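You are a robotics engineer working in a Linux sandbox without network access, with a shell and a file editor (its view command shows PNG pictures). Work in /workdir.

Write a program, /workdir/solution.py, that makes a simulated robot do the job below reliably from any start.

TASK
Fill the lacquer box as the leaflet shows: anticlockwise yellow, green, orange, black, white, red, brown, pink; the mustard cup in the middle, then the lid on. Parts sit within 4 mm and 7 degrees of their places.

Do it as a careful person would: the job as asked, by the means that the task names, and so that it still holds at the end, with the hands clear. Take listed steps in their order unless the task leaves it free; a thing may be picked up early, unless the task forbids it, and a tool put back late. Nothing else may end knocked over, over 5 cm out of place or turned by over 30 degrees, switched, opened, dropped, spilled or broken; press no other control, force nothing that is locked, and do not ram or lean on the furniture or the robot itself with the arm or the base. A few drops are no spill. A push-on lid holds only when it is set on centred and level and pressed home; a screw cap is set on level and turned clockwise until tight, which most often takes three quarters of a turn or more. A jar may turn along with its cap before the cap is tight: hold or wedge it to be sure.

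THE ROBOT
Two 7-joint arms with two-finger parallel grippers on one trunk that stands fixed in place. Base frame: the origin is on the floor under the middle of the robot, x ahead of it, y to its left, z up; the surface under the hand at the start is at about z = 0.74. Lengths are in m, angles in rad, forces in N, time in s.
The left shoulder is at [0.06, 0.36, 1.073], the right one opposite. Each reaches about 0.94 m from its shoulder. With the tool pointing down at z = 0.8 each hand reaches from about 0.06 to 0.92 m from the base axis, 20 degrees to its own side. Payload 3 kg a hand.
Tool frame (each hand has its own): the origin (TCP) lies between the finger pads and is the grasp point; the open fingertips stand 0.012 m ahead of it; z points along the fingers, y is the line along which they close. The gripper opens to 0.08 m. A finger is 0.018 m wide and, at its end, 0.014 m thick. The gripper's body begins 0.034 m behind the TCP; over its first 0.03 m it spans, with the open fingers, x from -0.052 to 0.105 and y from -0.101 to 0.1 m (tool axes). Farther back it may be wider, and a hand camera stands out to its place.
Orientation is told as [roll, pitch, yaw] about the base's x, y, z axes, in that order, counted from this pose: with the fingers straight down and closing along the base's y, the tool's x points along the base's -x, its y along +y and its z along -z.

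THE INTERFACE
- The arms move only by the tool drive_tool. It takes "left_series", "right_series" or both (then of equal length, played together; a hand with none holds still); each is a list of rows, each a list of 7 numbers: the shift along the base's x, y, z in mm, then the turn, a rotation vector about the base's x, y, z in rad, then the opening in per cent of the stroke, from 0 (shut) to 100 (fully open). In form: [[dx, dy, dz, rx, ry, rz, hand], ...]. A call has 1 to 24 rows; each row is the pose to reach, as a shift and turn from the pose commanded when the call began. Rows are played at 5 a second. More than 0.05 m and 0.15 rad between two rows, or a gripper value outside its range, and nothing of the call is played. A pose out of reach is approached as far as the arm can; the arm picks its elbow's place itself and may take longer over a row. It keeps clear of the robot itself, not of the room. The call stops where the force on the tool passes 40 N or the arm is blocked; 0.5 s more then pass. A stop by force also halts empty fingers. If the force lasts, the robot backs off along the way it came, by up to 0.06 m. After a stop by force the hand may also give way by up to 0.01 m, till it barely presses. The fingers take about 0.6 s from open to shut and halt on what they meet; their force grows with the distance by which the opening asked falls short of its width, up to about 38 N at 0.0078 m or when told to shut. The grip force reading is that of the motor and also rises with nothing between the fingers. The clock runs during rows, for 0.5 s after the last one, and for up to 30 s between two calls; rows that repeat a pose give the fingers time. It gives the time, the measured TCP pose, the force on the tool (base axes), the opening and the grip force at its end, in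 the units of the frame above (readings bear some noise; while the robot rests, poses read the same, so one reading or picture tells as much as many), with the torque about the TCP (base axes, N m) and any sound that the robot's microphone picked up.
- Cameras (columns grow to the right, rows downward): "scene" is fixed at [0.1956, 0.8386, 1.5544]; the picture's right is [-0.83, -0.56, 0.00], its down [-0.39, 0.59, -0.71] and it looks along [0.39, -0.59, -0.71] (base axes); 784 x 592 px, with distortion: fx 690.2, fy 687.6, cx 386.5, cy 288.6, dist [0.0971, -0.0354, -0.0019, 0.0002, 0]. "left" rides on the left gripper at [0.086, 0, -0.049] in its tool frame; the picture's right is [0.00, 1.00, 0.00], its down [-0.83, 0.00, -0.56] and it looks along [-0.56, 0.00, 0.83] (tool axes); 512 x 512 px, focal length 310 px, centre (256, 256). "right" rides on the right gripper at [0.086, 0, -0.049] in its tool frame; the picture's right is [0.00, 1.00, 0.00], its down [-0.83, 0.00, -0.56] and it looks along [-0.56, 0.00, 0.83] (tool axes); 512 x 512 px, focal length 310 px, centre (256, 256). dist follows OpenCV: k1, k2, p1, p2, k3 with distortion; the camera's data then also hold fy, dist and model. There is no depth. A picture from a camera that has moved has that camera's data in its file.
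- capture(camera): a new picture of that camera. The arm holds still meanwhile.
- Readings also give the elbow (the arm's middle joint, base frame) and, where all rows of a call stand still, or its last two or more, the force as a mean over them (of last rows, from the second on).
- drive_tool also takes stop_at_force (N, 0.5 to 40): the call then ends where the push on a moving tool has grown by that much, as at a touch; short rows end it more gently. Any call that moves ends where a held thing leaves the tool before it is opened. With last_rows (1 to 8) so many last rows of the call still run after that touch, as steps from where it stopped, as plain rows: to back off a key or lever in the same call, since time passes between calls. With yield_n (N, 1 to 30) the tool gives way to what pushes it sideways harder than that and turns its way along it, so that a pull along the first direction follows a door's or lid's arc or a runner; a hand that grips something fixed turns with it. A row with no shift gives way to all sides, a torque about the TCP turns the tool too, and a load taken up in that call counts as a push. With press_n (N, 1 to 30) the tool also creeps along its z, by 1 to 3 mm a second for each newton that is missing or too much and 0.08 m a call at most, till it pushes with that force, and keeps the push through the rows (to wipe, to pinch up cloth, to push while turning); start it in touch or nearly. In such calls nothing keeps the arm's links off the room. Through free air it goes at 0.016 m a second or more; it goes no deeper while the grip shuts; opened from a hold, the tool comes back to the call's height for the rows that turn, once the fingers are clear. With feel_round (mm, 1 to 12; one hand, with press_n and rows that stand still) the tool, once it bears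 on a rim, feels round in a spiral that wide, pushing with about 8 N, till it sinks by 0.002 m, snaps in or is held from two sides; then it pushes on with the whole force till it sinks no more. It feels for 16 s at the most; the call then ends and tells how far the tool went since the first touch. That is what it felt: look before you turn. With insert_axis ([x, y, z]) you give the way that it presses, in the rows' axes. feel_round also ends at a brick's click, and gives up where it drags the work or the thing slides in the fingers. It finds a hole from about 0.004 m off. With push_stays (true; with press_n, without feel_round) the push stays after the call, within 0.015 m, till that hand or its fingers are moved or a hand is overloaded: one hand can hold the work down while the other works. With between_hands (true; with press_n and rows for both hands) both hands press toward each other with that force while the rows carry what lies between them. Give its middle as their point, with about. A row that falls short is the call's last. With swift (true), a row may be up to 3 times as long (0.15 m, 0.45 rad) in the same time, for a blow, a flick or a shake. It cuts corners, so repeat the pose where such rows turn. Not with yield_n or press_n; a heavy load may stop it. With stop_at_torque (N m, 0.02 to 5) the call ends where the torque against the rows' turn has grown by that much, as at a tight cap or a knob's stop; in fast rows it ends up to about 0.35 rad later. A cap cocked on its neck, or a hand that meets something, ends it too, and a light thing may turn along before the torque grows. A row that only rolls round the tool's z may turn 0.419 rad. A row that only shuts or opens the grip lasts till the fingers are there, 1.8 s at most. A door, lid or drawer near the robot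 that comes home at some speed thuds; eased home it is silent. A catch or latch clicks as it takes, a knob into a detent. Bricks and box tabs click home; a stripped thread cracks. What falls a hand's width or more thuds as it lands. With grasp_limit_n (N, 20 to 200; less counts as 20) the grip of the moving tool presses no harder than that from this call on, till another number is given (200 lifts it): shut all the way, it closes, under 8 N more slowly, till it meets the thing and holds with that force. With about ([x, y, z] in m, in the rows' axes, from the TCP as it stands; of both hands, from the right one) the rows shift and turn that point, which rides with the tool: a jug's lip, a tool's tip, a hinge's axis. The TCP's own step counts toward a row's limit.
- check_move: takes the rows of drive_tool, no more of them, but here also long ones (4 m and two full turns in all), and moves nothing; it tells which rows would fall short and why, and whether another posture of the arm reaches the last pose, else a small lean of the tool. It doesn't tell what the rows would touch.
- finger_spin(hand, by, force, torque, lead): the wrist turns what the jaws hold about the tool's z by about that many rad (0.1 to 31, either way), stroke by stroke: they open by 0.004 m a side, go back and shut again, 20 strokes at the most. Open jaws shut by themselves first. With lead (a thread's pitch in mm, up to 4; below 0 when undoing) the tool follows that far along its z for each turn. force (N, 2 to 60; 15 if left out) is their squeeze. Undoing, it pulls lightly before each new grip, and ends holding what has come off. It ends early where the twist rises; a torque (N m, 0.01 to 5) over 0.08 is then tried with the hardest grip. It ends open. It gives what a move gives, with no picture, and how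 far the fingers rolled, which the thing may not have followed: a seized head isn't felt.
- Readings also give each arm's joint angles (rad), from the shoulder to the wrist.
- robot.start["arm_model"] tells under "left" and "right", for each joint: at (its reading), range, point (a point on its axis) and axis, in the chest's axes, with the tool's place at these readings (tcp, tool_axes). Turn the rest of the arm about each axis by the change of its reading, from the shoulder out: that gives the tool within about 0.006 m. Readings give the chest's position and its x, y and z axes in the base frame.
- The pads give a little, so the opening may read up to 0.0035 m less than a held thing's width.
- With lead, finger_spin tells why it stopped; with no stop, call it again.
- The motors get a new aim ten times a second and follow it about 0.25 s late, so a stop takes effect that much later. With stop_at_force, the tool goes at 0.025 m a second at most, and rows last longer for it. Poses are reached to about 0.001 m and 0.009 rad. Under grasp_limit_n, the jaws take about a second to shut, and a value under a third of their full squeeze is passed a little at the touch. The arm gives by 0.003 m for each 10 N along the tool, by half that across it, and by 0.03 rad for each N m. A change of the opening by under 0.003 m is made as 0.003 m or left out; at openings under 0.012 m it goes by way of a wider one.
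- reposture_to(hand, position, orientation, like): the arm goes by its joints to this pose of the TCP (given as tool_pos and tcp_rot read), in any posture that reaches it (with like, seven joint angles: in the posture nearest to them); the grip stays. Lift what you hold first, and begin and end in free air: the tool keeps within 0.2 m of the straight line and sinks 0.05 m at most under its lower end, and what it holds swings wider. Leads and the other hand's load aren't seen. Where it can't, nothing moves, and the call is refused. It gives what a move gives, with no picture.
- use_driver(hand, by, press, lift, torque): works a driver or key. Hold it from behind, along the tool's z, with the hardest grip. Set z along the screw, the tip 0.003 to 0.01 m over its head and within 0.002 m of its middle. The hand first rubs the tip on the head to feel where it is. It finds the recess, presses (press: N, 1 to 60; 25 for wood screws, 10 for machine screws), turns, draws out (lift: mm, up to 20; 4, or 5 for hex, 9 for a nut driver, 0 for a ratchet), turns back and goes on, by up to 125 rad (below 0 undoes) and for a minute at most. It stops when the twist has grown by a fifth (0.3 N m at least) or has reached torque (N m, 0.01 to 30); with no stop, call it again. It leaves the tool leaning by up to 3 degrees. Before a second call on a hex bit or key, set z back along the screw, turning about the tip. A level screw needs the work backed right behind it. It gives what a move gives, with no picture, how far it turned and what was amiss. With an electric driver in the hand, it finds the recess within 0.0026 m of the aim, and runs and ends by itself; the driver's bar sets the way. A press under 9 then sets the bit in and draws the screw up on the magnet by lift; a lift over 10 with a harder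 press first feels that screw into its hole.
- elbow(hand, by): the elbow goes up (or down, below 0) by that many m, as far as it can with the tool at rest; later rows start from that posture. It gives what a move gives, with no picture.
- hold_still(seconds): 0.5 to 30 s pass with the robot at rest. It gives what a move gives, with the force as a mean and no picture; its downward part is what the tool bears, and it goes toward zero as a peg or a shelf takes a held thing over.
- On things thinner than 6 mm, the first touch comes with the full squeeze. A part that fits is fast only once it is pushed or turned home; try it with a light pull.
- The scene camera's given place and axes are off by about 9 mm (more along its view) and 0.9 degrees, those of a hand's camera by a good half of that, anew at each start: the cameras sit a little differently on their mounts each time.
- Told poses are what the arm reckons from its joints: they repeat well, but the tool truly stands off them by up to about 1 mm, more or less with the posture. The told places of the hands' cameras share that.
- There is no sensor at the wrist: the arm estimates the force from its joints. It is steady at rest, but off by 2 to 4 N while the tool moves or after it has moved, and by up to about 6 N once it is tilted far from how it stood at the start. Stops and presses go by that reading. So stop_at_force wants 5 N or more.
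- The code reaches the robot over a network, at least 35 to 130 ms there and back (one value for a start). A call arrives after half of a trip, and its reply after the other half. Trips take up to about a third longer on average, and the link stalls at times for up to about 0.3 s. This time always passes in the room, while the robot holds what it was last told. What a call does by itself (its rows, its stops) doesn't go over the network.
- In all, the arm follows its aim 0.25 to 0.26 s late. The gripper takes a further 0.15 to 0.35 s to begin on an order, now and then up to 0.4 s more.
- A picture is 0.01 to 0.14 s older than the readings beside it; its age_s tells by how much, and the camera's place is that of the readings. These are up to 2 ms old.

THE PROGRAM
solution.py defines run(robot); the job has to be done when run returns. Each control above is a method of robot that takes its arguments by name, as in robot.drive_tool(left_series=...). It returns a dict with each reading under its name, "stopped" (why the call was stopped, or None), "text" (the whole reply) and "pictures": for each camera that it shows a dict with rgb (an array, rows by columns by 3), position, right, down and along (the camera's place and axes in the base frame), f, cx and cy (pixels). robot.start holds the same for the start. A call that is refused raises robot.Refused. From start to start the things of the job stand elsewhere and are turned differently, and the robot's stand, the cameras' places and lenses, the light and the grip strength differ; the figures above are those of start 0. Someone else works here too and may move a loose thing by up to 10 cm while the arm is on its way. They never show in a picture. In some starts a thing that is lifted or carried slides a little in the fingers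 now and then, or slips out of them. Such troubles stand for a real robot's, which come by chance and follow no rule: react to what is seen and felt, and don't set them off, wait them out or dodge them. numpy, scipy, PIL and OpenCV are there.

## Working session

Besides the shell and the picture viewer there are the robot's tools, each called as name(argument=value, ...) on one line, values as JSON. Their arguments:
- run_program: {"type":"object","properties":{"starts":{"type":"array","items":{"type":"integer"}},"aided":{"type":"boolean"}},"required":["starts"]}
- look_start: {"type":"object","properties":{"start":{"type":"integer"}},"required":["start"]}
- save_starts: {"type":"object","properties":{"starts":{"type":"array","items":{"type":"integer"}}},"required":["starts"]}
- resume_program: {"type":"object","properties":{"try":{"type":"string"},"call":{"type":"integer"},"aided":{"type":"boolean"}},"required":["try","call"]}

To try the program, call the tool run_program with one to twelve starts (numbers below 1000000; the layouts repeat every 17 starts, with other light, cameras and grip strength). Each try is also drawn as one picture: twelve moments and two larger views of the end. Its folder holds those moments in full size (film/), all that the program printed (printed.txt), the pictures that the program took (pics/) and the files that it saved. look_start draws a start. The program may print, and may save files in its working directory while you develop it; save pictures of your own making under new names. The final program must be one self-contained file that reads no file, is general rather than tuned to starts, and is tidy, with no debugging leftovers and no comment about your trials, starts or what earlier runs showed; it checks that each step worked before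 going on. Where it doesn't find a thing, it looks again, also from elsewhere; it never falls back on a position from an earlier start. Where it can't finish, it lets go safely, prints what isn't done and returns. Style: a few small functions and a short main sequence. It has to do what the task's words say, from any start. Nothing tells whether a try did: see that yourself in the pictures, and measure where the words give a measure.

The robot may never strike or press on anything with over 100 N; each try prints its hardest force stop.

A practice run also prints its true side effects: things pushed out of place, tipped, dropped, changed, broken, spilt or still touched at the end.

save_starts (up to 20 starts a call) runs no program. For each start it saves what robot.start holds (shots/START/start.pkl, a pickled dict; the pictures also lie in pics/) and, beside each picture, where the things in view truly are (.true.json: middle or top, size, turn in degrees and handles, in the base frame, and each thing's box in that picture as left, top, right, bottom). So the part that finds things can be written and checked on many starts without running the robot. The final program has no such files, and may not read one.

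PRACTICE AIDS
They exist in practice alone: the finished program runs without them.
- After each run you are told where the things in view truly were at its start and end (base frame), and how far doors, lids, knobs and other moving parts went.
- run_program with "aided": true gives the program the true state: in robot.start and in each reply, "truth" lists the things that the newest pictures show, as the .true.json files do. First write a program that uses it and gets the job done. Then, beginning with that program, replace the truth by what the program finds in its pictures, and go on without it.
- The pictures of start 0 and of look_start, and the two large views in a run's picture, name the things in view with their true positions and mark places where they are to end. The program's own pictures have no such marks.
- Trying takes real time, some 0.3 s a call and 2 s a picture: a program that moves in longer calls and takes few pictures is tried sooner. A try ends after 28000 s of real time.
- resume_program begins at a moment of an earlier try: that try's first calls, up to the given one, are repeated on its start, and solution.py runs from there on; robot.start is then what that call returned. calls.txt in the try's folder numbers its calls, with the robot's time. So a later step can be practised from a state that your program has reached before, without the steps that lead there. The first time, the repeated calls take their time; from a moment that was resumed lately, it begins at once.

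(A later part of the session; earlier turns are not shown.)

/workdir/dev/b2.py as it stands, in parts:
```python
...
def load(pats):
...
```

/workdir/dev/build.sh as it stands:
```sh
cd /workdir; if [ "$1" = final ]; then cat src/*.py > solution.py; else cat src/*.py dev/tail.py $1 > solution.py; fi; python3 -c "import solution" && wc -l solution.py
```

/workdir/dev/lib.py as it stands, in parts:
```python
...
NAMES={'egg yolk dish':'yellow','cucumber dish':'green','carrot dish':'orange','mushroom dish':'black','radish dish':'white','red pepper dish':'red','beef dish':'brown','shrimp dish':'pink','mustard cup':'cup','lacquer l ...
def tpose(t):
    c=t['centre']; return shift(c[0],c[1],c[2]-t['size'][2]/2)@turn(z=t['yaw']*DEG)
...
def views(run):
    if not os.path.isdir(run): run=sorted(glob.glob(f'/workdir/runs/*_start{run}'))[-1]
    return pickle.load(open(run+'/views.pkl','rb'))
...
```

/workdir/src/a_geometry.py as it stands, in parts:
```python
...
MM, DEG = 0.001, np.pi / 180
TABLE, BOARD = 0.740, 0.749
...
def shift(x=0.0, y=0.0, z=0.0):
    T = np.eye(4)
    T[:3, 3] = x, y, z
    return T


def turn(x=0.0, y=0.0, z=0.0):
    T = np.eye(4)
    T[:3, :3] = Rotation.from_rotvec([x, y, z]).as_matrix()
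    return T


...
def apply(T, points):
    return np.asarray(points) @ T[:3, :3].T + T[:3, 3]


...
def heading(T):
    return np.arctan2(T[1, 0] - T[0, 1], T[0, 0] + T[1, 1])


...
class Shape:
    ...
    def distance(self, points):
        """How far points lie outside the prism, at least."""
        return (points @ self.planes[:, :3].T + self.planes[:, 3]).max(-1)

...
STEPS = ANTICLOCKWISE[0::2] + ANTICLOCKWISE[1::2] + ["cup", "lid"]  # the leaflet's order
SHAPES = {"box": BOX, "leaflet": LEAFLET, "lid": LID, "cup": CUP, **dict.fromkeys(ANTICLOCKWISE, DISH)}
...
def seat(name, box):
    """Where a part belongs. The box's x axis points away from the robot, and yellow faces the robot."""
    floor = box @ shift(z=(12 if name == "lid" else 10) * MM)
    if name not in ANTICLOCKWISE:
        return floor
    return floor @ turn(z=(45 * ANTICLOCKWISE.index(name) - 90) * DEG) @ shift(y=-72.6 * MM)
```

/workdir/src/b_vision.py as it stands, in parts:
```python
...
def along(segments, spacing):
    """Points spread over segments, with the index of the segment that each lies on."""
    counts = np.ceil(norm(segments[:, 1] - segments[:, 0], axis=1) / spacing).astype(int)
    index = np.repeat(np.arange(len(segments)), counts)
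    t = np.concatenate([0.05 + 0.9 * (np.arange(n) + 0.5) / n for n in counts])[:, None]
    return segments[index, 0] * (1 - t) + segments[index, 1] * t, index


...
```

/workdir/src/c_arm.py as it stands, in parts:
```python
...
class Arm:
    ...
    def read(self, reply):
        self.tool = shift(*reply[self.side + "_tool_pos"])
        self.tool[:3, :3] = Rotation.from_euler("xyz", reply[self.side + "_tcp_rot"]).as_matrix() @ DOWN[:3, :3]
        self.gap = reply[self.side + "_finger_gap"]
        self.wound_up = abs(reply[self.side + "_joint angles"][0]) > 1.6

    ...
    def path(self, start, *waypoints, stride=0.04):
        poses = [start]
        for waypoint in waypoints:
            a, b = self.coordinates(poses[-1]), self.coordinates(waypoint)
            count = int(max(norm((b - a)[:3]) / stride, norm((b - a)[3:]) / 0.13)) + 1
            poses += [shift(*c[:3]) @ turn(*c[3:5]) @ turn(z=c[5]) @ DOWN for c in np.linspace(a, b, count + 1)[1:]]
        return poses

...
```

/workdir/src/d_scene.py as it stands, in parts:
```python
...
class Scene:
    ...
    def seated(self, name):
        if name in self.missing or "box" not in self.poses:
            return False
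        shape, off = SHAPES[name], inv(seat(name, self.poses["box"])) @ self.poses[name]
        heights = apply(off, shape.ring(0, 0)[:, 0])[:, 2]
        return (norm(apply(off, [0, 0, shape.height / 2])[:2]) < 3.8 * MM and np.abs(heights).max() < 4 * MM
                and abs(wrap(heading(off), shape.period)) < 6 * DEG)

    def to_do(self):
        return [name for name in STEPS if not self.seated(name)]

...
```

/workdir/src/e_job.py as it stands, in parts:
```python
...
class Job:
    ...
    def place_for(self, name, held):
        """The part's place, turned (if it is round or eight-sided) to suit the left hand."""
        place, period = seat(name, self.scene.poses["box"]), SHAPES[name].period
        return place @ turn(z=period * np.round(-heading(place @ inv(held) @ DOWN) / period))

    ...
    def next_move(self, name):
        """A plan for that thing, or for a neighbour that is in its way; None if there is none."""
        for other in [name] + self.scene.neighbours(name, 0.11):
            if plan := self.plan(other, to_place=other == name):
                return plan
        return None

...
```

```bash
cd /workdir; cat > dev/t22.py <<'E'
exec(open('/workdir/dev/lib.py').read())
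import json
class R: start=pickle.load(open(sorted(glob.glob('/workdir/shots/*/start.pkl'))[0],'rb'))
def layout(s):
    T={NAMES[t['name']]:t for t in json.load(open(f'/workdir/shots/{s}/pics/000_scene.true.json'))['things'] if t['name'] in NAMES}
    P={n:tpose(t) for n,t in T.items()}
    P['box']=shift(*P['box'][:3,3]); c=T['leaflet']['centre']; P['leaflet']=shift(c[0]+.028,c[1],.842)@turn(y=-60*DEG)
    return P
def job(P):
    j=Job(R); j.scene.poses=dict(P); j.scene.missing=set()
    for a in j.left,j.right: a.tool=a.rest
    return j
def play(j,hook=None):
    out=[]; sc=j.scene
    for _ in range(25):
        if not sc.to_do(): return True,out
        name=next(filter(sc.astray,sc.to_do()[::-1]),sc.to_do()[0])
        if hook: hook(name)
        p=j.next_move(name)
        if p is None: return False,out+[f'NONE {name} {sc.poses[name][:2,3].round(3)} {heading(sc.poses[name])/DEG:.0f}']
        if p.spot is not None or p.grip.cost>0: out.append(f"{p.name}{'!' if p.name!=name else ''}:{p.arm.side[0]}{p.grip.cost:.1f}{'>' if p.spot is not None else ''}")
        sc.poses[p.name]=p.spot if p.spot is not None else j.place_for(p.name,p.grip.held)
    return False,out
if __name__=='__main__':
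  for s in range(17):
    P=layout(s)
    if len(P)<12: print(s,'lacks',set(SHAPES)-set(P)); continue
    t=time.time(); ok,out=play(job(P)); print(s,ok,*out,round(time.time()-t))
E
time python3 dev/t22.py
```

```text
0 True yellow:l3.0> orange:l0.5 green:r0.0> pink:l0.7 6
1 True yellow:l1.5 green:r1.5> black:r2.2> red:r0.0> pink:r0.8> 1
2 True green:r1.5> black:l0.7 red:l0.8 pink:r10.0> 1
3 True green:r0.7> red:r0.0> pink:r0.8> 1Traceback (most recent call last):
  File "/workdir/dev/t22.py", line 26, in <module>
    P=layout(s)
  File "/workdir/dev/t22.py", line 7, in layout
    P['box']=shift(*P['box'][:3,3]); c=T['leaflet']['centre']; P['leaflet']=shift(c[0]+.028,c[1],.842)@turn(y=-60*DEG)
                                       ~^^^^^^^^^^^
KeyError: 'leaflet'

real	0m9.996s
user	0m9.949s
sys	0m0.058s
```

```bash
cd /workdir; python3 - <<'E'
import re
s=open('dev/t22.py').read()
s=s.replace("""T={NAMES[t['name']]:t for t in json.load(open(f'/workdir/shots/{s}/pics/000_scene.true.json'))['things'] if t['name'] in NAMES}""",
"""T={NAMES[t['name']]:t for f in glob.glob(f'/workdir/shots/{s}/pics/*.true.json') for t in json.load(open(f))['things'] if t['name'] in NAMES}
    for d in glob.glob(f'/workdir/runs/0*_start{s}'):
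        if len(T)<12 and os.path.exists(d+'/views.pkl'):
            for e in views(d)[:14]: T={**e['truth'],**T}
    T.setdefault('leaflet',dict(centre=[T['box']['centre'][0]+.273,T['box']['centre'][1]-.02,.87],size=[0,0,0],yaw=0))""")
open('dev/t22.py','w').write(s)
E
time python3 dev/t22.py
```

```text
0 True yellow:l3.0> orange:l0.5 green:r0.0> pink:l0.7 6
1 True yellow:l1.5 green:r1.5> black:r2.2> red:r0.0> pink:r0.8> 1
2 True green:r1.5> black:l0.7 red:l0.8 pink:r10.0> 1
3 True green:r0.7> red:r0.0> pink:r0.8> 1
4 True yellow:l0.8 green:r1.5> black:l2.2 red:r0.0> pink:l6.0> 1
5 True yellow:l2.3 green:r0.0> black:l1.5 red:r0.0> pink:r0.8> 3
6 True green:r3.0> black:l0.8 red:r0.0> pink:l2.2 1
7 True yellow:r0.0> green:r0.0> black:l1.5 red:r0.0> pink:r0.0> 2
8 True yellow:l0.7 green:r0.0> black:l1.5 red:r0.0> pink:r0.0> 1
9 True green:r0.0> black:l1.5 red:r0.0> pink:r0.0> 1
10 True green:r0.0> black:r0.0> red:l1.5 pink:r0.0> 1
11 True green:r1.5> red:r0.0> pink:l2.8> 2
12 True green:r0.7> black:l1.5 red:l1.5 pink:r1.5> 1
13 True green:r2.2> red:r0.0> 1
14 True green:r0.0> black:l1.5 red:r0.0> pink:r0.0> 1
15 True yellow:l1.0 green:r0.8> black:l0.8 red:r0.0> pink:l2.2 1
16 True yellow:l1.7 green:r0.7> black:l1.5 red:r0.0> pink:r1.5> 1
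real	0m25.969s
user	0m25.606s
sys	0m0.230s
```

```bash
cd /workdir; cat > dev/t23.py <<'E'
src=open('/workdir/dev/t22.py').read().split("if __name__")[0]; exec(src)
rng=np.random.default_rng(int(sys.argv[1])); N=0; bad=[]; slow=0
for s in range(17):
    P=layout(s)
    for k,name in enumerate(STEPS):
        Q=dict(P)
        for n in STEPS[:k]: Q[n]=seat(n,P['box'])
        for rep in range(3):
            for _ in range(50):
                a,r=rng.uniform(0,6.28),rng.uniform(.04,.1); p=P[name][:2,3]+r*np.array([np.cos(a),np.sin(a)])
                T=shift(*p,BOARD if abs(p[0]-P['box'][0,3])<.17 else TABLE)@turn(z=heading(P[name])+rng.uniform(-.2,.2))
                ring=apply(T,along(SHAPES[name].ring(0,0.02),.005)[0])
                if all(SHAPES[n].distance(apply(inv(q),ring)).min()>0.012 for n,q in Q.items() if n!=name): break
            else: continue
            j=job({**Q,name:T}); sc=j.scene; N+=1; t=time.time(); out=[]
            for _ in range(6):
                if sc.seated(name): break
                pl=j.next_move(name)
                if pl is None: break
                out.append(f"{pl.name}:{pl.arm.side[0]}{pl.grip.cost:.1f}")
                sc.poses[pl.name]=pl.spot if pl.spot is not None else j.place_for(pl.name,pl.grip.held)
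            if not sc.seated(name): print(s,name,p.round(3),round(heading(T)/DEG),'box',P['box'][:2,3],*out,flush=True)
print(N)
E
(python3 dev/t23.py 1 > /tmp/o1 &  python3 dev/t23.py 2 > /tmp/o2; wait); cat /tmp/o1 /tmp/o2
```

```text
4 pink [ 0.922 -0.017] -2 box [0.755 0.275]
5 pink [ 0.933 -0.14 ] -161 box [0.655 0.125]
6 green [ 0.964 -0.201] -157 box [0.705 0.275]
6 green [ 0.925 -0.112] -172 box [0.705 0.275]
510
1 green [ 0.924 -0.181] -121 box [0.705 0.175]
2 pink [ 0.908 -0.063] 117 box [0.705 0.275]
4 pink [0.957 0.001] -4 box [0.755 0.275]
5 pink [ 0.902 -0.138] -175 box [0.655 0.125]
6 green [ 0.944 -0.095] -151 box [0.705 0.275]
6 green [ 0.938 -0.161] -153 box [0.705 0.275]
6 pink [ 0.919 -0.008] -2 box [0.705 0.275]
6 pink [ 0.905 -0.021] 1 box [0.705 0.275]
13 green [ 0.925 -0.058] -104 box [0.655 0.225]
509
```

```bash
cd /workdir; sed -i 's/^_SEED=.*/_SEED=1/' dev/drop.py; sh dev/build.sh dev/drop.py; awk 'length>120' src/*.py
```

```text
1352 solution.py
```

run_program(starts=[2,4,9], aided=true)

```text
start 2: the program ran to its end; ended at 914 s after 439 calls; force stops 0; side effects: none; picture: runs/020_start2/film.png
truly, at the start (base frame, m): egg yolk dish middle [0.705, 0.003, 0.764], turned 0.0 degrees; cucumber dish middle [0.854, -0.121, 0.764], turned -147.0 degrees; carrot dish middle [0.424, -0.012, 0.755], turned 79.0 degrees; mushroom dish middle [0.805, 0.083, 0.764], turned -10.0 degrees; radish dish middle [0.509, 0.105, 0.755], turned -157.0 degrees; red pepper dish middle [0.717, -0.114, 0.764], turned -45.0 degrees; beef dish middle [0.588, -0.084, 0.764], turned 0.0 degrees; shrimp dish middle [0.851, -0.012, 0.764], turned 107.0 degrees; mustard cup middle [0.705, 0.09, 0.772], turned -90.0 degrees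; lacquer lid middle [0.685, 0.525, 0.788], turned -84.0 degrees; lacquer box middle [0.705, 0.275, 0.761], turned -90.0 degrees; beige platter board middle [0.705, 0.265, 0.744], turned -90.0 degrees; platter leaflet middle [0.978, 0.265, 0.873], turned -90.0 degrees
truly, at the end (base frame, m): egg yolk dish middle [0.633, 0.275, 0.774], turned -89.0 degrees; cucumber dish middle [0.655, 0.223, 0.774], turned -45.0 degrees; carrot dish middle [0.704, 0.202, 0.774], turned 0.0 degrees; mushroom dish middle [0.756, 0.223, 0.774], turned 45.0 degrees; radish dish middle [0.778, 0.275, 0.774], turned 90.0 degrees; red pepper dish middle [0.757, 0.327, 0.774], turned 135.0 degrees; beef dish middle [0.706, 0.346, 0.774], turned -180.0 degrees; shrimp dish middle [0.654, 0.325, 0.774], turned -135.0 degrees; mustard cup middle [0.706, 0.275, 0.782], turned 129.0 degrees; lacquer lid middle [0.707, 0.274, 0.8], turned -90.0 degrees; lacquer box middle [0.705, 0.275, 0.761], turned -90.0 degrees; beige platter board middle [0.705, 0.265, 0.744], turned -90.0 degrees
truly, parts that move: hall end sliding door slides from 660 (shut) to 0 (open) mm: 0 at the start, 0 to 0 on the way, 0 at the end
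cpu 197 events: ['slip orange', 'deliver orange', 'slip white', 'deliver white', 'slip green', 'deliver green', 'slip red', 'deliver red']
drops [('orange', 0), ('white', 40), ('green', 9), ('red', 180), ('pink', 0), ('cup', 90), ('cup', 180), ('lid', 6)]

start 4: the program ran to its end; ended at 995 s after 502 calls; force stops 0; side effects: none; picture: runs/020_start4/film.png
truly, at the start (base frame, m): egg yolk dish middle [0.754, -0.058, 0.764], turned -33.0 degrees; cucumber dish middle [0.86, -0.156, 0.761], turned 180.0 degrees; carrot dish middle [0.598, -0.098, 0.764], turned -115.0 degrees; mushroom dish middle [0.847, 0.11, 0.764], turned 25.0 degrees; radish dish middle [0.638, 0.09, 0.764], turned 0.0 degrees; red pepper dish middle [0.733, -0.158, 0.762], turned -94.0 degrees; beef dish middle [0.5, 0.05, 0.755], turned 68.0 degrees; shrimp dish middle [0.872, 0.003, 0.764], turned 0.0 degrees; mustard cup middle [0.755, 0.09, 0.772], turned -90.0 degrees; lacquer lid middle [0.679, 0.532, 0.788], turned 90.0 degrees; lacquer box middle [0.755, 0.275, 0.761], turned -90.0 degrees; beige platter board middle [0.755, 0.265, 0.744], turned -90.0 degrees
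truly, at the end (base frame, m): egg yolk dish middle [0.682, 0.274, 0.774], turned -90.0 degrees; cucumber dish middle [0.704, 0.224, 0.774], turned -45.0 degrees; carrot dish middle [0.754, 0.203, 0.774], turned 0.0 degrees; mushroom dish middle [0.806, 0.223, 0.774], turned 45.0 degrees; radish dish middle [0.827, 0.274, 0.774], turned 90.0 degrees; red pepper dish middle [0.808, 0.326, 0.774], turned 135.0 degrees; beef dish middle [0.756, 0.347, 0.774], turned 180.0 degrees; shrimp dish middle [0.704, 0.326, 0.774], turned -135.0 degrees; mustard cup middle [0.755, 0.274, 0.782], turned 60.0 degrees; lacquer lid middle [0.755, 0.275, 0.8], turned 135.0 degrees; lacquer box middle [0.755, 0.275, 0.761], turned -90.0 degrees
truly, parts that move: hall end sliding door slides from 660 (shut) to 0 (open) mm: 0 at the start, 0 to 0 on the way, 0 at the end; inner hall end sliding door slides from 660 (shut) to 0 (open) mm: 0 at the start, 0 to 0 on the way, 0 at the end
cpu 172 events: ['approach yellow', 'slip yellow', 'deliver yellow', 'slip orange', 'deliver orange', 'slip green', 'deliver green', 'slip white']
drops [('yellow', 0), ('orange', 0), ('green', 53), ('white', 0), ('black', 0), ('red', 180), ('pink', 0), ('cup', 180), ('cup', 14), ('lid', 15)]

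start 9: the program ran to its end; ended at 1238 s after 547 calls; force stops 0; side effects: none; picture: runs/020_start9/film.png
truly, at the start (base frame, m): egg yolk dish middle [0.655, -0.147, 0.764], turned 0.0 degrees; cucumber dish middle [0.806, -0.24, 0.764], turned -157.0 degrees; carrot dish middle [0.538, -0.147, 0.764], turned 0.0 degrees; mushroom dish middle [0.772, -0.06, 0.764], turned 0.0 degrees; radish dish middle [0.519, -0.058, 0.764], turned 161.0 degrees; red pepper dish middle [0.669, -0.258, 0.764], turned -80.0 degrees; beef dish middle [0.316, -0.183, 0.755], turned 35.0 degrees; shrimp dish middle [0.772, -0.147, 0.764], turned 0.0 degrees; mustard cup middle [0.644, -0.036, 0.772], turned -90.0 degrees; lacquer lid middle [0.655, 0.39, 0.788], turned -90.0 degrees; lacquer box middle [0.655, 0.125, 0.761], turned -90.0 degrees; beige platter board middle [0.655, 0.115, 0.744], turned -90.0 degrees; platter leaflet middle [0.933, 0.072, 0.873], turned -90.0 degrees
truly, at the end (base frame, m): egg yolk dish middle [0.581, 0.125, 0.774], turned -90.0 degrees; cucumber dish middle [0.603, 0.072, 0.774], turned -45.0 degrees; carrot dish middle [0.655, 0.053, 0.774], turned 0.0 degrees; mushroom dish middle [0.707, 0.072, 0.774], turned 45.0 degrees; radish dish middle [0.728, 0.125, 0.774], turned 90.0 degrees; red pepper dish middle [0.707, 0.176, 0.774], turned 135.0 degrees; beef dish middle [0.655, 0.196, 0.774], turned -180.0 degrees; shrimp dish middle [0.604, 0.176, 0.774], turned -135.0 degrees; mustard cup middle [0.655, 0.125, 0.782], turned 162.0 degrees; lacquer lid middle [0.656, 0.125, 0.8], turned -45.0 degrees; blue shorts middle [0.62, 0.641, 0.777], its own corners (two of the hem, then the upper outer ends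) [[0.609, 0.596, 0.745], [0.739, 0.605, 0.745], [0.738, 0.709, 0.75], [0.59, 0.735, 0.746]], the middle of its top edge [0.695, 0.662, 0.745], 18% lying open; washing basket middle [0.64, 0.648, 0.78], turned 0.0 degrees
truly, parts that move: hall end sliding door slides from 660 (shut) to 0 (open) mm: 0 at the start, 0 to 0 on the way, 0 at the end
cpu 265 events: ['approach yellow', 'slip yellow', 'deliver yellow', 'slip orange', 'deliver orange', 'slip white', 'deliver white', 'slip brown']
drops [('yellow', 90), ('orange', 0), ('white', 90), ('brown', 90), ('green', 0), ('black', 26), ('red', 44), ('pink', 0), ('cup', 26), ('cup', 0), ('lid', 15)]
```

```bash
cd /workdir; for d in runs/020_*; do echo $d; grep "DROP\|EVENT [^ds]\|call .*\(short\|40\|block\)\|ANY\|None\|PLAN.* t[4-9][0-9]\.\|PLAN.* t1[0-9][0-9]\." $d/log.txt | cut -c1-175 | head -60; done
```

```text
runs/020_start2
[60 131s] DROP orange ([0.559, 0.292, 0.764], -149.0, 0) from box [-146.   18.]
[88 181s] DROP white ([0.632, 0.177, 0.784], 19.0, 40) from box [-73. -98.]
[95 198s]  ANY [34, 35, 36] [0.587 0.142] 0.48 (623.2,253.7,792.1 y-95.3 t13.2) [('yellow', 'err(-11.8,-23.9,32.7 y-4.3 t0)')] [('white', [0.632, 0.177, 0.784], 40)]
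[127 290s]  ANY [49, 50, 51] [0.587 0.142] 0.57 (638.6,179.9,772.9 y20.4 t37.5) [('white', 'err(-1.4,-1.4,0.8 y1.4 t40)')] [('white', [0.632, 0.177, 0.784], 40)]
[165 376s] DROP green ([0.516, 0.068, 0.761], -168.0, 9) from box [-189. -206.]
[208 462s] DROP red ([0.558, 0.164, 0.764], 93.0, 180) from box [-147. -111.]
[215 476s]  ANY [81, 82, 83] [0.639 0.141] 0.79 (557.5,162.8,778.9 y-122.9 t179.4) [('red', 'err(-0.5,-1.1,-0.1 y144.1 t180)')] [('red', [0.558, 0.164, 0.764], 180)]
[215 476s] PLAN red left cost 7.3 grip (7.0,0.0,9.0 y0.0 t170.0) open 0.080 hand (557.1,169.8,770.0 y-86.7 t9.4) spot (455.3,200.0,783.3 y0.0 t100.0)
[234 519s]  ANY [89, 90, 91] [0.455 0.2  ] 0.75 (456.9,199.5,765.0 y27.9 t90.9) [('red', 'err(-0.0,-0.1,-0.2 y-68.1 t90)')] [('red', [0.442, 0.198, 0.765], 90)]
[234 519s] PLAN red right cost 4.5 grip (13.0,-5.2,15.0 y-22.0 t90.0) open 0.080 hand (441.8,197.8,778.8 y6.2 t1.0) spot (441.2,202.3,759.4 y-30.0 t30.0)
[274 609s] DROP pink ([0.78, 0.064, 0.764], 109.0, 0) from box [  75. -210.]
[301 660s] DROP cup ([0.637, 0.115, 0.776], 4.0, 90) from box [ -69. -159.]
[308 671s]  ANY [116, 117, 118] [0.704 0.103] 0.69 (635.8,136.7,776.4 y-146.9 t90.1) [('cup', 'err(0.2,-1.2,0.3 y0.0 t90)')] [('cup', [0.637, 0.115, 0.776], 90)]
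[308 671s] PLAN cup right cost 2.3 grip (0.0,0.0,23.0 y-120.0 t90.0) open 0.080 hand (637.2,113.8,776.3 y93.7 t0.6) spot (457.0,193.4,755.4 y90.0 t35.0)
[333 731s] DROP cup ([0.448, 0.349, 0.763], -52.0, 180) from box [-258.   75.]
[340 742s]  ANY [128, 129, 130] [0.519 0.235] 0.72 (447.7,347.6,784.8 y31.5 t178.4) [('cup', 'err(-0.3,-0.7,-1.2 y-0.0 t180)')] [('cup', [0.448, 0.349, 0.763], 180)]
[340 742s] PLAN cup left cost 7.1 grip (0.0,0.0,13.8 y-120.0 t150.0) open 0.080 hand (447.7,348.0,771.0 y-99.6 t28.4) spot (459.2,360.0,774.5 y120.0 t100.0)
[355 779s] EVENT unwind left
[361 790s]  ANY [136, 137, 138] [0.459 0.36 ] 0.64 (466.3,357.1,764.6 y-148.6 t89.6) [('cup', 'err(0.3,-1.0,-2.2 y0.0 t90)')] [('cup', [0.443, 0.358, 0.767], 90)]
[361 790s] PLAN cup left cost 2.3 grip (0.0,0.0,23.0 y150.0 t90.0) open 0.080 hand (443.3,357.0,764.8 y0.3 t1.2) spot (458.8,360.0,755.4 y-150.0 t35.0)
[398 858s] DROP lid ([0.684, 0.49, 0.8], -90.0, 6) from box [-22. 216.]
runs/020_start4
[37 86s] EVENT approach yellow
[52 119s] DROP yellow ([0.696, -0.046, 0.764], -33.0, 0) from box [ -59. -321.]
[82 186s] DROP orange ([0.625, -0.047, 0.764], -96.0, 0) from box [-130. -322.]
[154 332s] DROP green ([0.794, 0.223, 0.788], -65.0, 53) from box [ 39. -52.]
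[161 346s]  ANY [55, 56, 57] [0.728 0.173] 0.75 (802.6,227.6,793.1 y112.9 t118.3) [('green', 'err(-3.4,-0.8,-2.1 y177.9 t53)')] [('green', [0.794, 0.223, 0.788], 53)]
[161 346s] PLAN green None
[170 375s] DROP white ([0.527, 0.28, 0.755], 9.0, 0) from box [-228.    5.]
[173 378s] PLAN green None
[187 404s] PLAN green left cost 6.9 grip (28.2,-20.6,15.0 y-180.0 t90.0) open 0.040 hand (770.0,243.3,804.7 y-65.3 t28.4) spot (488.6,55.0,766.0 y115.0 t90.0)
[193 415s] EVENT approach green
[246 510s] DROP black ([0.679, 0.229, 0.804], -180.0, 0) from box [-76. -45.]
[253 524s]  ANY [90, 91, 92] [0.739 0.189] 0.64 (678.4,228.0,790.8 y-179.8 t3.8) [('green', 'err(-24.9,4.6,31.8 y-134.8 t0)'), ('black', 'err(0.1,-0.4,1.8 y0.2 t0)')] []
[277 580s] DROP red ([0.692, 0.006, 0.764], 90.0, 180) from box [ -63. -269.]
[284 595s]  ANY [102, 103, 104] [ 0.746 -0.009] 0.79 (691.3,7.1,779.5 y136.4 t178.4) [('red', 'err(-0.3,1.3,0.5 y46.4 t180)')] [('red', [0.692, 0.006, 0.764], 180)]
[284 595s] PLAN red right cost 7.3 grip (-7.0,0.0,9.0 y180.0 t170.0) open 0.080 hand (691.7,0.2,770.5 y91.7 t10.7) spot (503.9,115.0,783.3 y150.0 t100.0)
[304 647s]  ANY [110, 111, 112] [0.504 0.116] 0.8 (506.6,113.1,765.1 y124.5 t92.0) [('red', 'err(1.0,-0.7,-0.4 y68.5 t90)')] [('red', [0.493, 0.122, 0.765], 90)]
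[304 647s] PLAN red left cost 4.5 grip (-13.0,-5.2,15.0 y-158.0 t90.0) open 0.080 hand (493.6,121.5,778.6 y-33.1 t2.0) spot (490.6,120.0,759.4 y-180.0 t30.0)
[330 696s] PLAN pink left cost 6.0 grip (-6.0,0.0,30.0 y180.0 t42.0) open 0.072 hand (866.4,3.2,778.9 y-179.9 t41.8) spot (495.4,160.0,740.0 y-180.0 t0.0)
[354 743s] DROP pink ([0.515, 0.154, 0.755], -174.0, 0) from box [-240. -121.]
[380 782s] DROP cup ([0.755, 0.085, 0.772], 95.0, 180) from box [  -0. -190.]
[387 792s]  ANY [142, 143, 144] [0.759 0.102] 0.76 (754.7,84.7,793.9 y89.2 t178.9) [('cup', 'err(0.1,-0.0,-1.1 y-0.0 t180)')] [('cup', [0.755, 0.085, 0.772], 180)]
[387 792s] PLAN cup right cost 7.1 grip (0.0,0.0,13.8 y-15.0 t150.0) open 0.080 hand (754.9,84.9,780.1 y-9.5 t30.8) spot (506.8,153.2,774.5 y-15.0 t100.0)
[408 844s]  ANY [150, 151, 152] [0.506 0.154] 0.7 (512.1,151.0,766.8 y-96.5 t91.7) [('cup', 'err(0.1,-0.6,-0.9 y-0.0 t90)')] [('cup', [0.492, 0.163, 0.767], 90)]
[408 844s] PLAN cup right cost 2.3 grip (0.0,0.0,23.0 y60.0 t90.0) open 0.080 hand (492.1,162.4,766.1 y-29.6 t7.0) spot (506.5,153.4,755.4 y-90.0 t35.0)
[432 896s] DROP cup ([0.567, 0.185, 0.768], 53.0, 14) from box [-188.  -90.]
[459 939s] DROP lid ([0.736, 0.33, 0.818], 87.0, 15) from box [-19.  55.]
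runs/020_start9
[43 101s] EVENT approach yellow
[56 132s] DROP yellow ([0.702, -0.048, 0.774], -100.0, 90) from box [  48. -173.]
[64 152s]  ANY [23, 24, 25] [ 0.685 -0.083] 0.62 (718.5,-51.2,774.0 y13.9 t86.8) [('yellow', 'err(1.7,-1.1,0.8 y113.9 t90)')] [('yellow', [0.702, -0.048, 0.774], 90)]
[64 152s] PLAN yellow left cost 4.5 grip (13.0,-5.2,15.0 y-22.0 t90.0) open 0.080 hand (704.5,-49.2,788.8 y-8.1 t3.2) spot (389.5,40.0,759.4 y0.0 t30.0)
[86 221s]  ANY [31, 32, 33] [0.39 0.04] 0.74 (388.4,39.2,770.2 y25.0 t177.0) [('yellow', 'err(0.1,-1.6,0.2 y-168.0 t180)')] [('yellow', [0.389, 0.041, 0.755], 180)]
[86 221s] PLAN yellow left cost 7.3 grip (-7.0,0.0,9.0 y180.0 t170.0) open 0.080 hand (395.6,41.0,761.5 y-166.5 t7.1) spot (404.2,40.0,783.3 y-180.0 t100.0)
[109 288s]  ANY [39, 40, 41] [0.404 0.039] 0.76 (410.5,36.1,766.4 y151.4 t91.9) [('yellow', 'err(0.6,-2.1,0.9 y68.4 t90)')] [('yellow', [0.395, 0.04, 0.765], 90)]
[109 288s] PLAN yellow left cost 4.5 grip (-13.0,-5.2,15.0 y-158.0 t90.0) open 0.080 hand (395.1,38.0,779.9 y-6.9 t1.9) spot (389.5,40.0,759.4 y-180.0 t30.0)
[146 371s] DROP orange ([0.654, 0.052, 0.774], 0.0, 0) from box [ -0. -73.]
[161 404s] DROP white ([0.7, -0.008, 0.774], -177.0, 90) from box [  46. -133.]
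[169 425s]  ANY [61, 62, 63] [ 0.598 -0.019] 0.63 (700.2,6.8,776.7 y121.6 t90.3) [('white', 'err(1.1,-0.2,2.6 y-61.4 t90)')] [('white', [0.7, -0.008, 0.774], 90)]
[169 425s] PLAN white left cost 6.2 grip (28.2,-20.6,15.0 y-120.0 t90.0) open 0.052 hand (706.1,-8.0,811.2 y3.7 t2.1) spot (387.7,95.0,766.0 y115.0 t90.0)
[190 484s]  ANY [69, 70, 71] [0.388 0.094] 0.7 (388.2,92.3,766.0 y112.6 t89.9) [('white', 'err(-0.0,-0.7,1.1 y-67.4 t90)')] [('white', [0.388, 0.078, 0.765], 90)]
[190 484s] PLAN white right cost 4.5 grip (13.0,-5.2,15.0 y-22.0 t90.0) open 0.080 hand (387.7,77.3,780.1 y89.4 t1.2) spot (389.8,80.0,759.4 y0.0 t30.0)
[228 568s] DROP brown ([0.505, 0.174, 0.774], 123.0, 90) from box [-149.   49.]
[231 576s] EVENT unwind left
[237 591s]  ANY [86, 87, 88] [0.492 0.099] 0.69 (517.0,181.1,774.4 y-166.3 t92.0) [('brown', 'err(-0.2,-1.7,-0.1 y70.7 t90)')] [('brown', [0.505, 0.174, 0.774], 90)]
[237 591s] PLAN brown left cost 4.5 grip (-13.0,-5.2,21.0 y-158.0 t80.0) open 0.080 hand (499.6,168.5,787.7 y35.8 t12.0) spot (390.5,160.0,756.4 y-180.0 t25.0)
[274 672s] DROP green ([0.697, -0.178, 0.764], -163.0, 0) from box [  43. -303.]
[316 756s] DROP black ([0.664, 0.01, 0.798], -131.0, 26) from box [   9. -115.]
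[324 774s]  ANY [118, 119, 120] [ 0.712 -0.018] 0.66 (663.3,14.7,786.5 y-128.2 t24.8) [('black', 'err(-0.7,-1.6,2.1 y2.8 t26)')] [('black', [0.664, 0.01, 0.798], 26)]
[350 839s] DROP red ([0.582, 0.002, 0.775], 82.0, 44) from box [ -72. -123.]
[357 855s] EVENT approach red
[360 866s] EVENT approach red
[367 887s]  ANY [134, 135, 136] [0.579 0.009] 0.71 (588.5,10.9,765.9 y75.4 t49.4) [('red', 'err(0.0,-0.5,0.6 y-6.6 t44)')] [('red', [0.582, 0.002, 0.775], 44)]
[367 887s] PLAN red right cost 2.5 grip (13.7,2.7,21.0 y11.0 t50.0) open 0.080 hand (577.9,8.3,788.7 y75.8 t23.5) spot (382.1,40.0,743.4 y0.0 t5.0)
[422 1010s] DROP pink ([0.597, 0.146, 0.804], -59.0, 0) from box [-57.  21.]
[430 1029s]  ANY [156, 157, 158] [0.534 0.096] 0.72 (597.1,144.6,790.9 y-59.0 t1.6) [('yellow', 'err(13.7,19.5,31.9 y30.0 t0)'), ('pink', 'err(-0.3,-1.5,1.9 y-0.0 t0)')] []
[453 1082s] DROP cup ([0.655, 0.12, 0.79], 32.0, 26) from box [ 1. -4.]
[472 1122s] DROP cup ([0.574, 0.089, 0.812], 105.0, 0) from box [-80. -35.]
[479 1134s]  ANY [175, 176, 177] [0.653 0.11 ] 0.57 (572.8,90.5,788.8 y19.7 t0.9) [('cup', 'err(-1.2,1.2,-0.2 y0.0 t0)')] []
[503 1182s] DROP lid ([0.655, 0.236, 0.815], -90.0, 15) from box [  1. 111.]
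```

```bash
cd /workdir && sh dev/build.sh final && wc -l solution.py src/*.py && awk 'length>120' solution.py | head && cat dev/build.sh && sed -n 1,330p solution.py
```

```text
1230 solution.py
  1230 solution.py
   145 src/a_geometry.py
   267 src/b_vision.py
   125 src/b_wfallen.py
   193 src/c_arm.py
   152 src/d_scene.py
   348 src/e_job.py
  2460 total
cd /workdir; if [ "$1" = final ]; then cat src/*.py > solution.py; else cat src/*.py dev/tail.py $1 > solution.py; fi; python3 -c "import solution" && wc -l solution.py
"""Fill the lacquer box as its leaflet shows, and put the lid on.

Things are found by fitting their edges in the pictures of the hand cameras. The left
arm sets every part in; what it cannot take squarely is first moved to a free spot.
Lengths are in metres, angles in radians, poses are 4 x 4 matrices.
"""
from collections import namedtuple
from contextlib import suppress
from functools import lru_cache
from itertools import product
from operator import attrgetter

import cv2
import numpy as np
from numpy.linalg import inv, norm
from scipy.spatial.transform import Rotation

MM, DEG = 0.001, np.pi / 180
TABLE, BOARD = 0.740, 0.749


# ---------------------------------------------------------------- geometry

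def shift(x=0.0, y=0.0, z=0.0):
    T = np.eye(4)
    T[:3, 3] = x, y, z
    return T


def turn(x=0.0, y=0.0, z=0.0):
    T = np.eye(4)
    T[:3, :3] = Rotation.from_rotvec([x, y, z]).as_matrix()
    return T


def raised(pose, by):
    return shift(z=by) @ pose


def apply(T, points):
    return np.asarray(points) @ T[:3, :3].T + T[:3, 3]


def rotvec(T):
    return Rotation.from_matrix(T[:3, :3]).as_rotvec()


def tilt(T):
    return np.arccos(np.clip(T[2, 2], -1, 1))


def heading(T):
    return np.arctan2(T[1, 0] - T[0, 1], T[0, 0] + T[1, 1])


def wrap(angle, period=2 * np.pi):
    return (angle + period / 2) % period - period / 2


def apart(A, B):
    return norm(A[:2, 3] - B[:2, 3])


class Shape:
    """An upright prism, given by its sides' directions and distances, alike every `period` (degrees, mm).

    Its edges are rings (inset, height, sign). Sign 1 means paler inside the ring, -1 darker, 0 either.
    `rims` always show; of `outer` the outermost shows, of `inner` the innermost. `marks` are searched for.
    """

    def __init__(self, angles, distances, period, marks, outer, rims=(), inner=()):
        angles = np.array(angles) * DEG
        self.normals = np.c_[np.cos(angles), np.sin(angles), 0 * angles]
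        self.distances = np.broadcast_to(distances, angles.shape) * MM
        self.marks, self.outer, self.rims, self.inner = (
            np.reshape(rings, (-1, 3)) * [MM, MM, 1] for rings in (marks, outer, rims, inner))
        self.height, self.period = self.outer[:, 1].max(), period * DEG
        self.planes = np.r_[np.c_[self.normals, -self.distances], [[0, 0, 1, -self.height], [0, 0, -1, 0]]]

    def ring(self, inset, height):
        """The sides of a ring, as pairs of corners running anticlockwise."""
        n, d = self.normals[:, :2], self.distances - inset
        corners = np.linalg.solve(np.stack([np.roll(n, 1, 0), n], 1), np.c_[np.roll(d, 1), d][..., None])
        corners = np.c_[corners[..., 0], np.full(len(n), height)]
        return np.stack([corners, np.roll(corners, -1, 0)], 1)

    @lru_cache
    def corners(self):
        return np.r_[self.ring(0, 0)[:, 0], self.ring(0, self.height)[:, 0]]

    def edges(self, eye):
        """The segments that show from `eye`, with their signs."""
        segments, signs = [], []
        for rings, way in [(self.outer, 1), (self.inner, -1)] + [(rim[None], 1) for rim in self.rims]:
            if len(rings):
                out = (self.distances - self.normals @ eye)[:, None] - rings[:, 0]
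                chosen = (way * out / (eye[2] - rings[:, 1])).argmax(1)
                segments.append(np.array([self.ring(*ring[:2]) for ring in rings])[chosen, np.arange(len(chosen))])
                signs.append(rings[chosen, 2])
        if len(self.outer) > 1:
            facing = self.normals @ eye > self.distances
            flanks = facing != np.roll(facing, 1)
            segments.append(np.stack([self.ring(*ring[:2])[flanks, 0] for ring in self.outer[:2]], 1))
            signs.append(np.zeros(len(segments[-1])))
        return np.concatenate(segments), np.concatenate(signs)

    def distance(self, points):
        """How far points lie outside the prism, at least."""
        return (points @ self.planes[:, :3].T + self.planes[:, 3]).max(-1)

    def hides(self, eye, points, margin=1.5 * MM):
        """Which of the points lie behind or in the prism, seen from `eye`."""
        start = self.planes[:, :3] @ eye + self.planes[:, 3] - margin
        rate = (points - eye) @ self.planes[:, :3].T + 1e-12
        enter = np.where(rate < 0, -start / rate, 0).max(1)
        leave = np.where(rate > 0, -start / rate, 1).min(1)
        return np.maximum(enter, 0) < np.minimum(leave, 1)


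OCTAGON = np.arange(8) * 45
DISH = Shape([-90, 22.5, 90, 157.5], [27.6, 25.2, 27.6, 25.2], 360, marks=[(0, 30, 1), (2.9, 30, -1)],
             outer=[(0, 4.2, 0), (0, 30, 1)], rims=[(0, 30, 1), (2.9, 30, -1)])
CUP = Shape(np.arange(24) * 15, 26.9, 1, marks=[(0, 46, 1), (3, 46, -1)],
            outer=[(0, 4.2, 0), (0, 46, 1)], rims=[(0, 46, 1), (3, 46, -1)])
BOX = Shape(OCTAGON, 112, 45, marks=[(0, 11, -1)], rims=[(68.8, 21.7, 0), (82.7, 21.7, 0)],
            outer=[(0, 4.1, -1), (0, 11.15, -1), (4.2, 18.3, -1), (8.4, 23.3, -1)])
LID = Shape(OCTAGON, 112, 45, marks=[(0, 54, -1)], rims=[(0, 54, 0), (16, 54, 0)],
            outer=[(0, 0, 0), (0, 54, 0)], inner=[(5.3, 0, 0), (16, 54, 0)])
LEAFLET = Shape([0, 90, 180, 270], [153, 210, 153, 210], 360, marks=[(0, 60, 0)], outer=[(0, 60, 0)])

ANTICLOCKWISE = ["yellow", "green", "orange", "black", "white", "red", "brown", "pink"]
STEPS = ANTICLOCKWISE[0::2] + ANTICLOCKWISE[1::2] + ["cup", "lid"]  # the leaflet's order
SHAPES = {"box": BOX, "leaflet": LEAFLET, "lid": LID, "cup": CUP, **dict.fromkeys(ANTICLOCKWISE, DISH)}
FOODS = {  # square roots of red, green and blue, as shares of the white rim's
    "yellow": (0.95, 0.85, 0.51), "green": (0.58, 0.73, 0.51), "orange": (0.94, 0.65, 0.43),
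    "black": (0.47, 0.44, 0.44), "white": (0.86, 0.84, 0.835), "red": (0.84, 0.46, 0.45),
    "brown": (0.66, 0.52, 0.45), "pink": (0.96, 0.81, 0.83)}


def seat(name, box):
    """Where a part belongs. The box's x axis points away from the robot, and yellow faces the robot."""
    floor = box @ shift(z=(12 if name == "lid" else 10) * MM)
    if name not in ANTICLOCKWISE:
        return floor
    return floor @ turn(z=(45 * ANTICLOCKWISE.index(name) - 90) * DEG) @ shift(y=-72.6 * MM)


# ---------------------------------------------------------------- pictures

# The hand camera's nominal pose in the tool's frame, and the outlines of one finger and of the hand.
CAMERA = np.array([[0, -0.827, -0.5622, 0.086], [1, 0, 0, 0], [0, -0.5622, 0.827, -0.0483], [0, 0, 0, 1]])
FINGER_EDGES = MM * np.array([
    [(9.0, 1, 10.1), (9.0, 14.1, 10.1)], [(9.0, 9.2, 10.1), (8.2, 9.7, -5.3)],
    [(9.0, 14.1, 10.1), (8.2, 14.8, -5.3)], [(8.2, 8.05, -5.3), (-8.2, 8.05, -5.3)],
    [(-8.2, 0, -5.3), (-8.2, 8.05, -5.3)], [(9.4, 15.2, -5.3), (10.1, 24.3, -20)],
    [(-9.4, 8.0, -5.3), (-10.1, 16.45, -20)]])
HAND_HULLS = MM * np.array([[(x, y, z) for x in (-half, half) for y, z in corners] for half, corners in (
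    (10, [(-1, 11), (15, 11), (16, -6), (-1, -6)]),
    (11, [(6, -5), (16, -5), (37, -38), (14, -38)]),
    (32, [(-41, -33), (60, -33), (60, -45), (-41, -45)]))])
FAINT = 0.012  # the weakest step in brightness that counts as an edge
STRAY = 0.004  # what a fit loses in score for straying from its guess by the play allowed

# agree: the share of its edges that the picture bears out. shown: the share of them that is in view.
Fit = namedtuple("Fit", "pose agree shown score")


def along(segments, spacing):
    """Points spread over segments, with the index of the segment that each lies on."""
    counts = np.ceil(norm(segments[:, 1] - segments[:, 0], axis=1) / spacing).astype(int)
    index = np.repeat(np.arange(len(segments)), counts)
    t = np.concatenate([0.05 + 0.9 * (np.arange(n) + 0.5) / n for n in counts])[:, None]
    return segments[index, 0] * (1 - t) + segments[index, 1] * t, index


def both_fingers(points, gap):
    points = points + [0, gap / 2, 0]
    return np.concatenate([points, points * [1, -1, 1]])


def sample(image, pixels):
    rows = pixels.reshape(len(pixels), -1, 2).astype(np.float32)
    values = cv2.remap(image, rows, None, cv2.INTER_CUBIC, borderMode=cv2.BORDER_REPLICATE)
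    return values.reshape(pixels.shape[:-1] + image.shape[2:])


def gradients(image):
    return cv2.Sobel(image, -1, 1, 0, scale=1 / 8), cv2.Sobel(image, -1, 0, 1, scale=1 / 8)


class View:
    """A hand camera's picture, with the tool at `position`. `mount` is the camera's pose in the tool's frame."""

    def __init__(self, picture, position, mount, gap):
        axes = np.array([picture["right"], picture["down"], picture["along"]]).T
        self.tool, self.gap = shift(*position), gap
        self.tool[:3, :3] = Rotation.from_matrix(axes @ CAMERA[:3, :3].T).as_matrix()
        self.camera = self.tool @ mount
        self.lens = np.array([[picture["f"], 0, picture["cx"] - 0.5],
                              [0, picture["f"], picture["cy"] - 0.5], [0, 0, 1]])
        self.image = np.sqrt(picture["rgb"].astype(np.float32) / 255)
        self.pale = cv2.GaussianBlur(self.image.min(-1), (0, 0), 0.7)
        rough = cv2.blur(norm(gradients(self.image), axis=(0, 3)), (4, 4))
        self.clutter = FAINT + 6 * cv2.erode(rough, np.ones((7, 7)))
        self.free = np.pad(np.ones(np.array(self.pale.shape) - 8, np.uint8), 4)
        for hull in both_fingers(HAND_HULLS, gap):
            cv2.fillConvexPoly(self.free, cv2.convexHull(self.pixels(self.tool, hull).astype(np.int32)), 0)

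    def project(self, points):
        rays = points @ self.lens.T
        return rays[..., :2] / np.maximum(rays[..., 2:], MM)

    def pixels(self, pose, points):
        return self.project(apply(inv(self.camera) @ pose, points))

    def shows(self, pose, points, others=()):
        """Which points are in the picture, and hidden neither by the hand nor by `others`."""
        u, v = np.clip(self.pixels(pose, points), 0, np.array(self.free.shape[::-1]) - 1).astype(int).T
        shown = self.free[v, u] > 0
        for shape, other in others:
            shown &= ~shape.hides((inv(other) @ self.camera)[:3, 3], apply(inv(other) @ pose, points))
        return shown


class Outline:
    """A model's edges in one view. `place(step)` is the model's pose in the camera's frame."""

    def __init__(self, view, place, points, segments, signs):
        self.view, self.place, self.points, self.segments, self.signs = view, place, points, segments, signs

    def pixels(self, step):
        return self.view.project(apply(self.place(step), self.points))

    def normals(self, step):
        ends = self.view.project(apply(self.place(step), self.segments))
        run = ends[:, 1] - ends[:, 0]
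        return run[:, ::-1] * [-1, 1] / (norm(run, axis=1, keepdims=True) + 1e-9)

    def slopes(self, step):
        """How far each point moves across its edge, in pixels, with each part of the step."""
        moved = np.array([self.pixels(step + 1e-6 * unit) for unit in np.eye(len(step))]) - self.pixels(step)
        return (moved * self.normals(step)).sum(-1).T / 1e-6

    def strengths(self, step, reach):
        """How strong, and how clear, an edge of the expected kind is at each half pixel across each point."""
        pixels, across = self.pixels(step)[:, None], self.normals(step)[:, None]
        line, run = pixels + across * np.arange(-reach - 0.5, reach + 0.6, 0.5)[:, None], across[..., ::-1] * [-1, 1]
        profile = np.mean([sample(self.view.image, line + k * run) for k in (-3, -1, 1, 3)], 0)
        pale, signs = profile.min(-1), self.signs[:, None]
        either = norm(profile[:, 2:] - profile[:, :-2], axis=-1) / 1.7
        strength = np.where(signs == 0, either, np.maximum(signs * (pale[:, :-2] - pale[:, 2:]), 0.3 * either))
        return strength, np.tanh(np.maximum(strength - FAINT / 2, 0) / sample(self.view.clutter, line[:, 1:-1]))

    def match(self, step, reach):
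        """For each point, the offset of an edge within `reach` pixels (else nan), and how clear that is."""
        (strength, clear), offsets = self.strengths(step, reach + 0.5), np.arange(-reach, reach + 0.1, 0.5)
        a, b, c = strength[:, :-2], strength[:, 1:-1], strength[:, 2:]
        peaks = ((b >= a) & (b > c) & (b > FAINT)) * b * np.exp(-(offsets / reach) ** 2)
        exact = offsets + 0.25 * (a - c) / np.minimum(a - 2 * b + c, -1e-9)
        best = np.arange(len(peaks)), peaks.argmax(1)
        return np.where(peaks.any(1), exact[best], np.nan), clear[:, 1:-1][best]

    def likeliest(self, start, play):
        """The best of some thousand steps, bred from a scatter round `start` over a few ever finer rounds."""
        slopes, random = self.slopes(start), np.random.default_rng(0)
        reach = int(np.clip(2.5 * norm(slopes * play, axis=1).max(), 5, 36))
        support = self.strengths(start, reach)[1].astype(np.float32)
        support -= cv2.blur(support, (21, 1))
        rows, steps = np.arange(len(support)) * support.shape[1], np.zeros((1, 6))
        for scatter, blur, count in (99, 5, 12000), (2.5, 3, 6000), (1.5, 2, 4000), (1, 1, 2000), (0.5, 0, 1000):
            spread = np.linalg.cholesky(inv(slopes.T @ slopes / len(slopes) / scatter ** 2 + np.diag(play ** -2.0)))
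            steps = np.r_[steps, np.resize(steps, (count, 6)) + random.normal(size=(count, 6)) @ spread.T]
            table = cv2.GaussianBlur(cv2.dilate(support, np.ones((1, 2 * blur + 1))), (0, 1), blur / 2 + 0.5)
            columns = steps.astype(np.float32) @ (2 * slopes.T).astype(np.float32) + 2 * reach + 0.5
            score = table.take(rows + columns.clip(0, 4 * reach).astype(int)).mean(1)
            score = score - STRAY * (((start + steps) / play) ** 2).sum(1)
            steps = steps[np.argsort(-score)[:count // 20]]
        return start + steps[0]


def outline(view, shape, pose, place, others=()):
    """The visible edges of a shape at about `pose`, and the share of all its edges that they are."""
    segments, signs = shape.edges((inv(pose) @ view.camera)[:3, 3])
    points, index = along(segments, shape.distances.max() / 8)
    shown = view.shows(pose, points, others)
    return Outline(view, place, points[shown], segments[index[shown]], signs[index[shown]]), shown.mean()


def align(outlines, play, reaches=(3, 2, 2), start=0.0):
    """The step, within about `play`, that lays the outlines on their pictures; the share that agrees; a score."""
    step, prior = start + np.zeros(len(play)), 1 / np.square(play)
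    for reach in reaches:
        offsets, weights = np.concatenate([edges.match(step, reach) for edges in outlines], 1)
        found, change = np.isfinite(offsets), 0 * step
        offsets, weights = offsets[found], weights[found]
        slopes = np.concatenate([edges.slopes(step) for edges in outlines])[found]
        for scale in np.geomspace(1.5 * reach, max(reach / 4, 0.8), 6):
            trust = 4 * min(1, (3 / reach) ** 2) * weights / (1 + ((slopes @ change - offsets) / scale) ** 2) ** 2
            weighed = slopes.T * trust
            change = np.linalg.solve(weighed @ slopes + np.diag(prior), weighed @ offsets - prior * step)
        step = step + change
    agreeing = np.abs(slopes @ change - offsets) < 1
    return step, agreeing.sum() / len(found), weights[agreeing].sum() / len(found)


def nudge(step):
    return shift(*step[:3]) @ turn(*step[3:6])


def fit(view, shape, guess, play, others=(), pivot=None):
    """Refine a pose by about `play`, along and round the axes of `pivot` (by default, of the shape's top)."""
    pivot = guess @ shift(z=shape.height) if pivot is None else pivot
    seen, rest = inv(view.camera) @ pivot, inv(pivot) @ guess

    def place(step):
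        return seen @ nudge(step) @ rest

    best, best_step = Fit(guess, 0.0, 0.0, -1.0), np.zeros(6)
    for wide in False, True, True, False:
        edges, shown = outline(view, shape, view.camera @ place(best_step), place, others)
        if len(edges.points) < 12:
            break
        step, agree, score = align([edges], play, start=edges.likeliest(best_step, play) if wide else best_step)
        score -= STRAY * ((step / play) ** 2).sum()
        if score > best.score + (0.01 if wide else -0.05):
            best, best_step = Fit(view.camera @ place(step), agree, shown, score), step
    return best


def fingers(view, mount):
```

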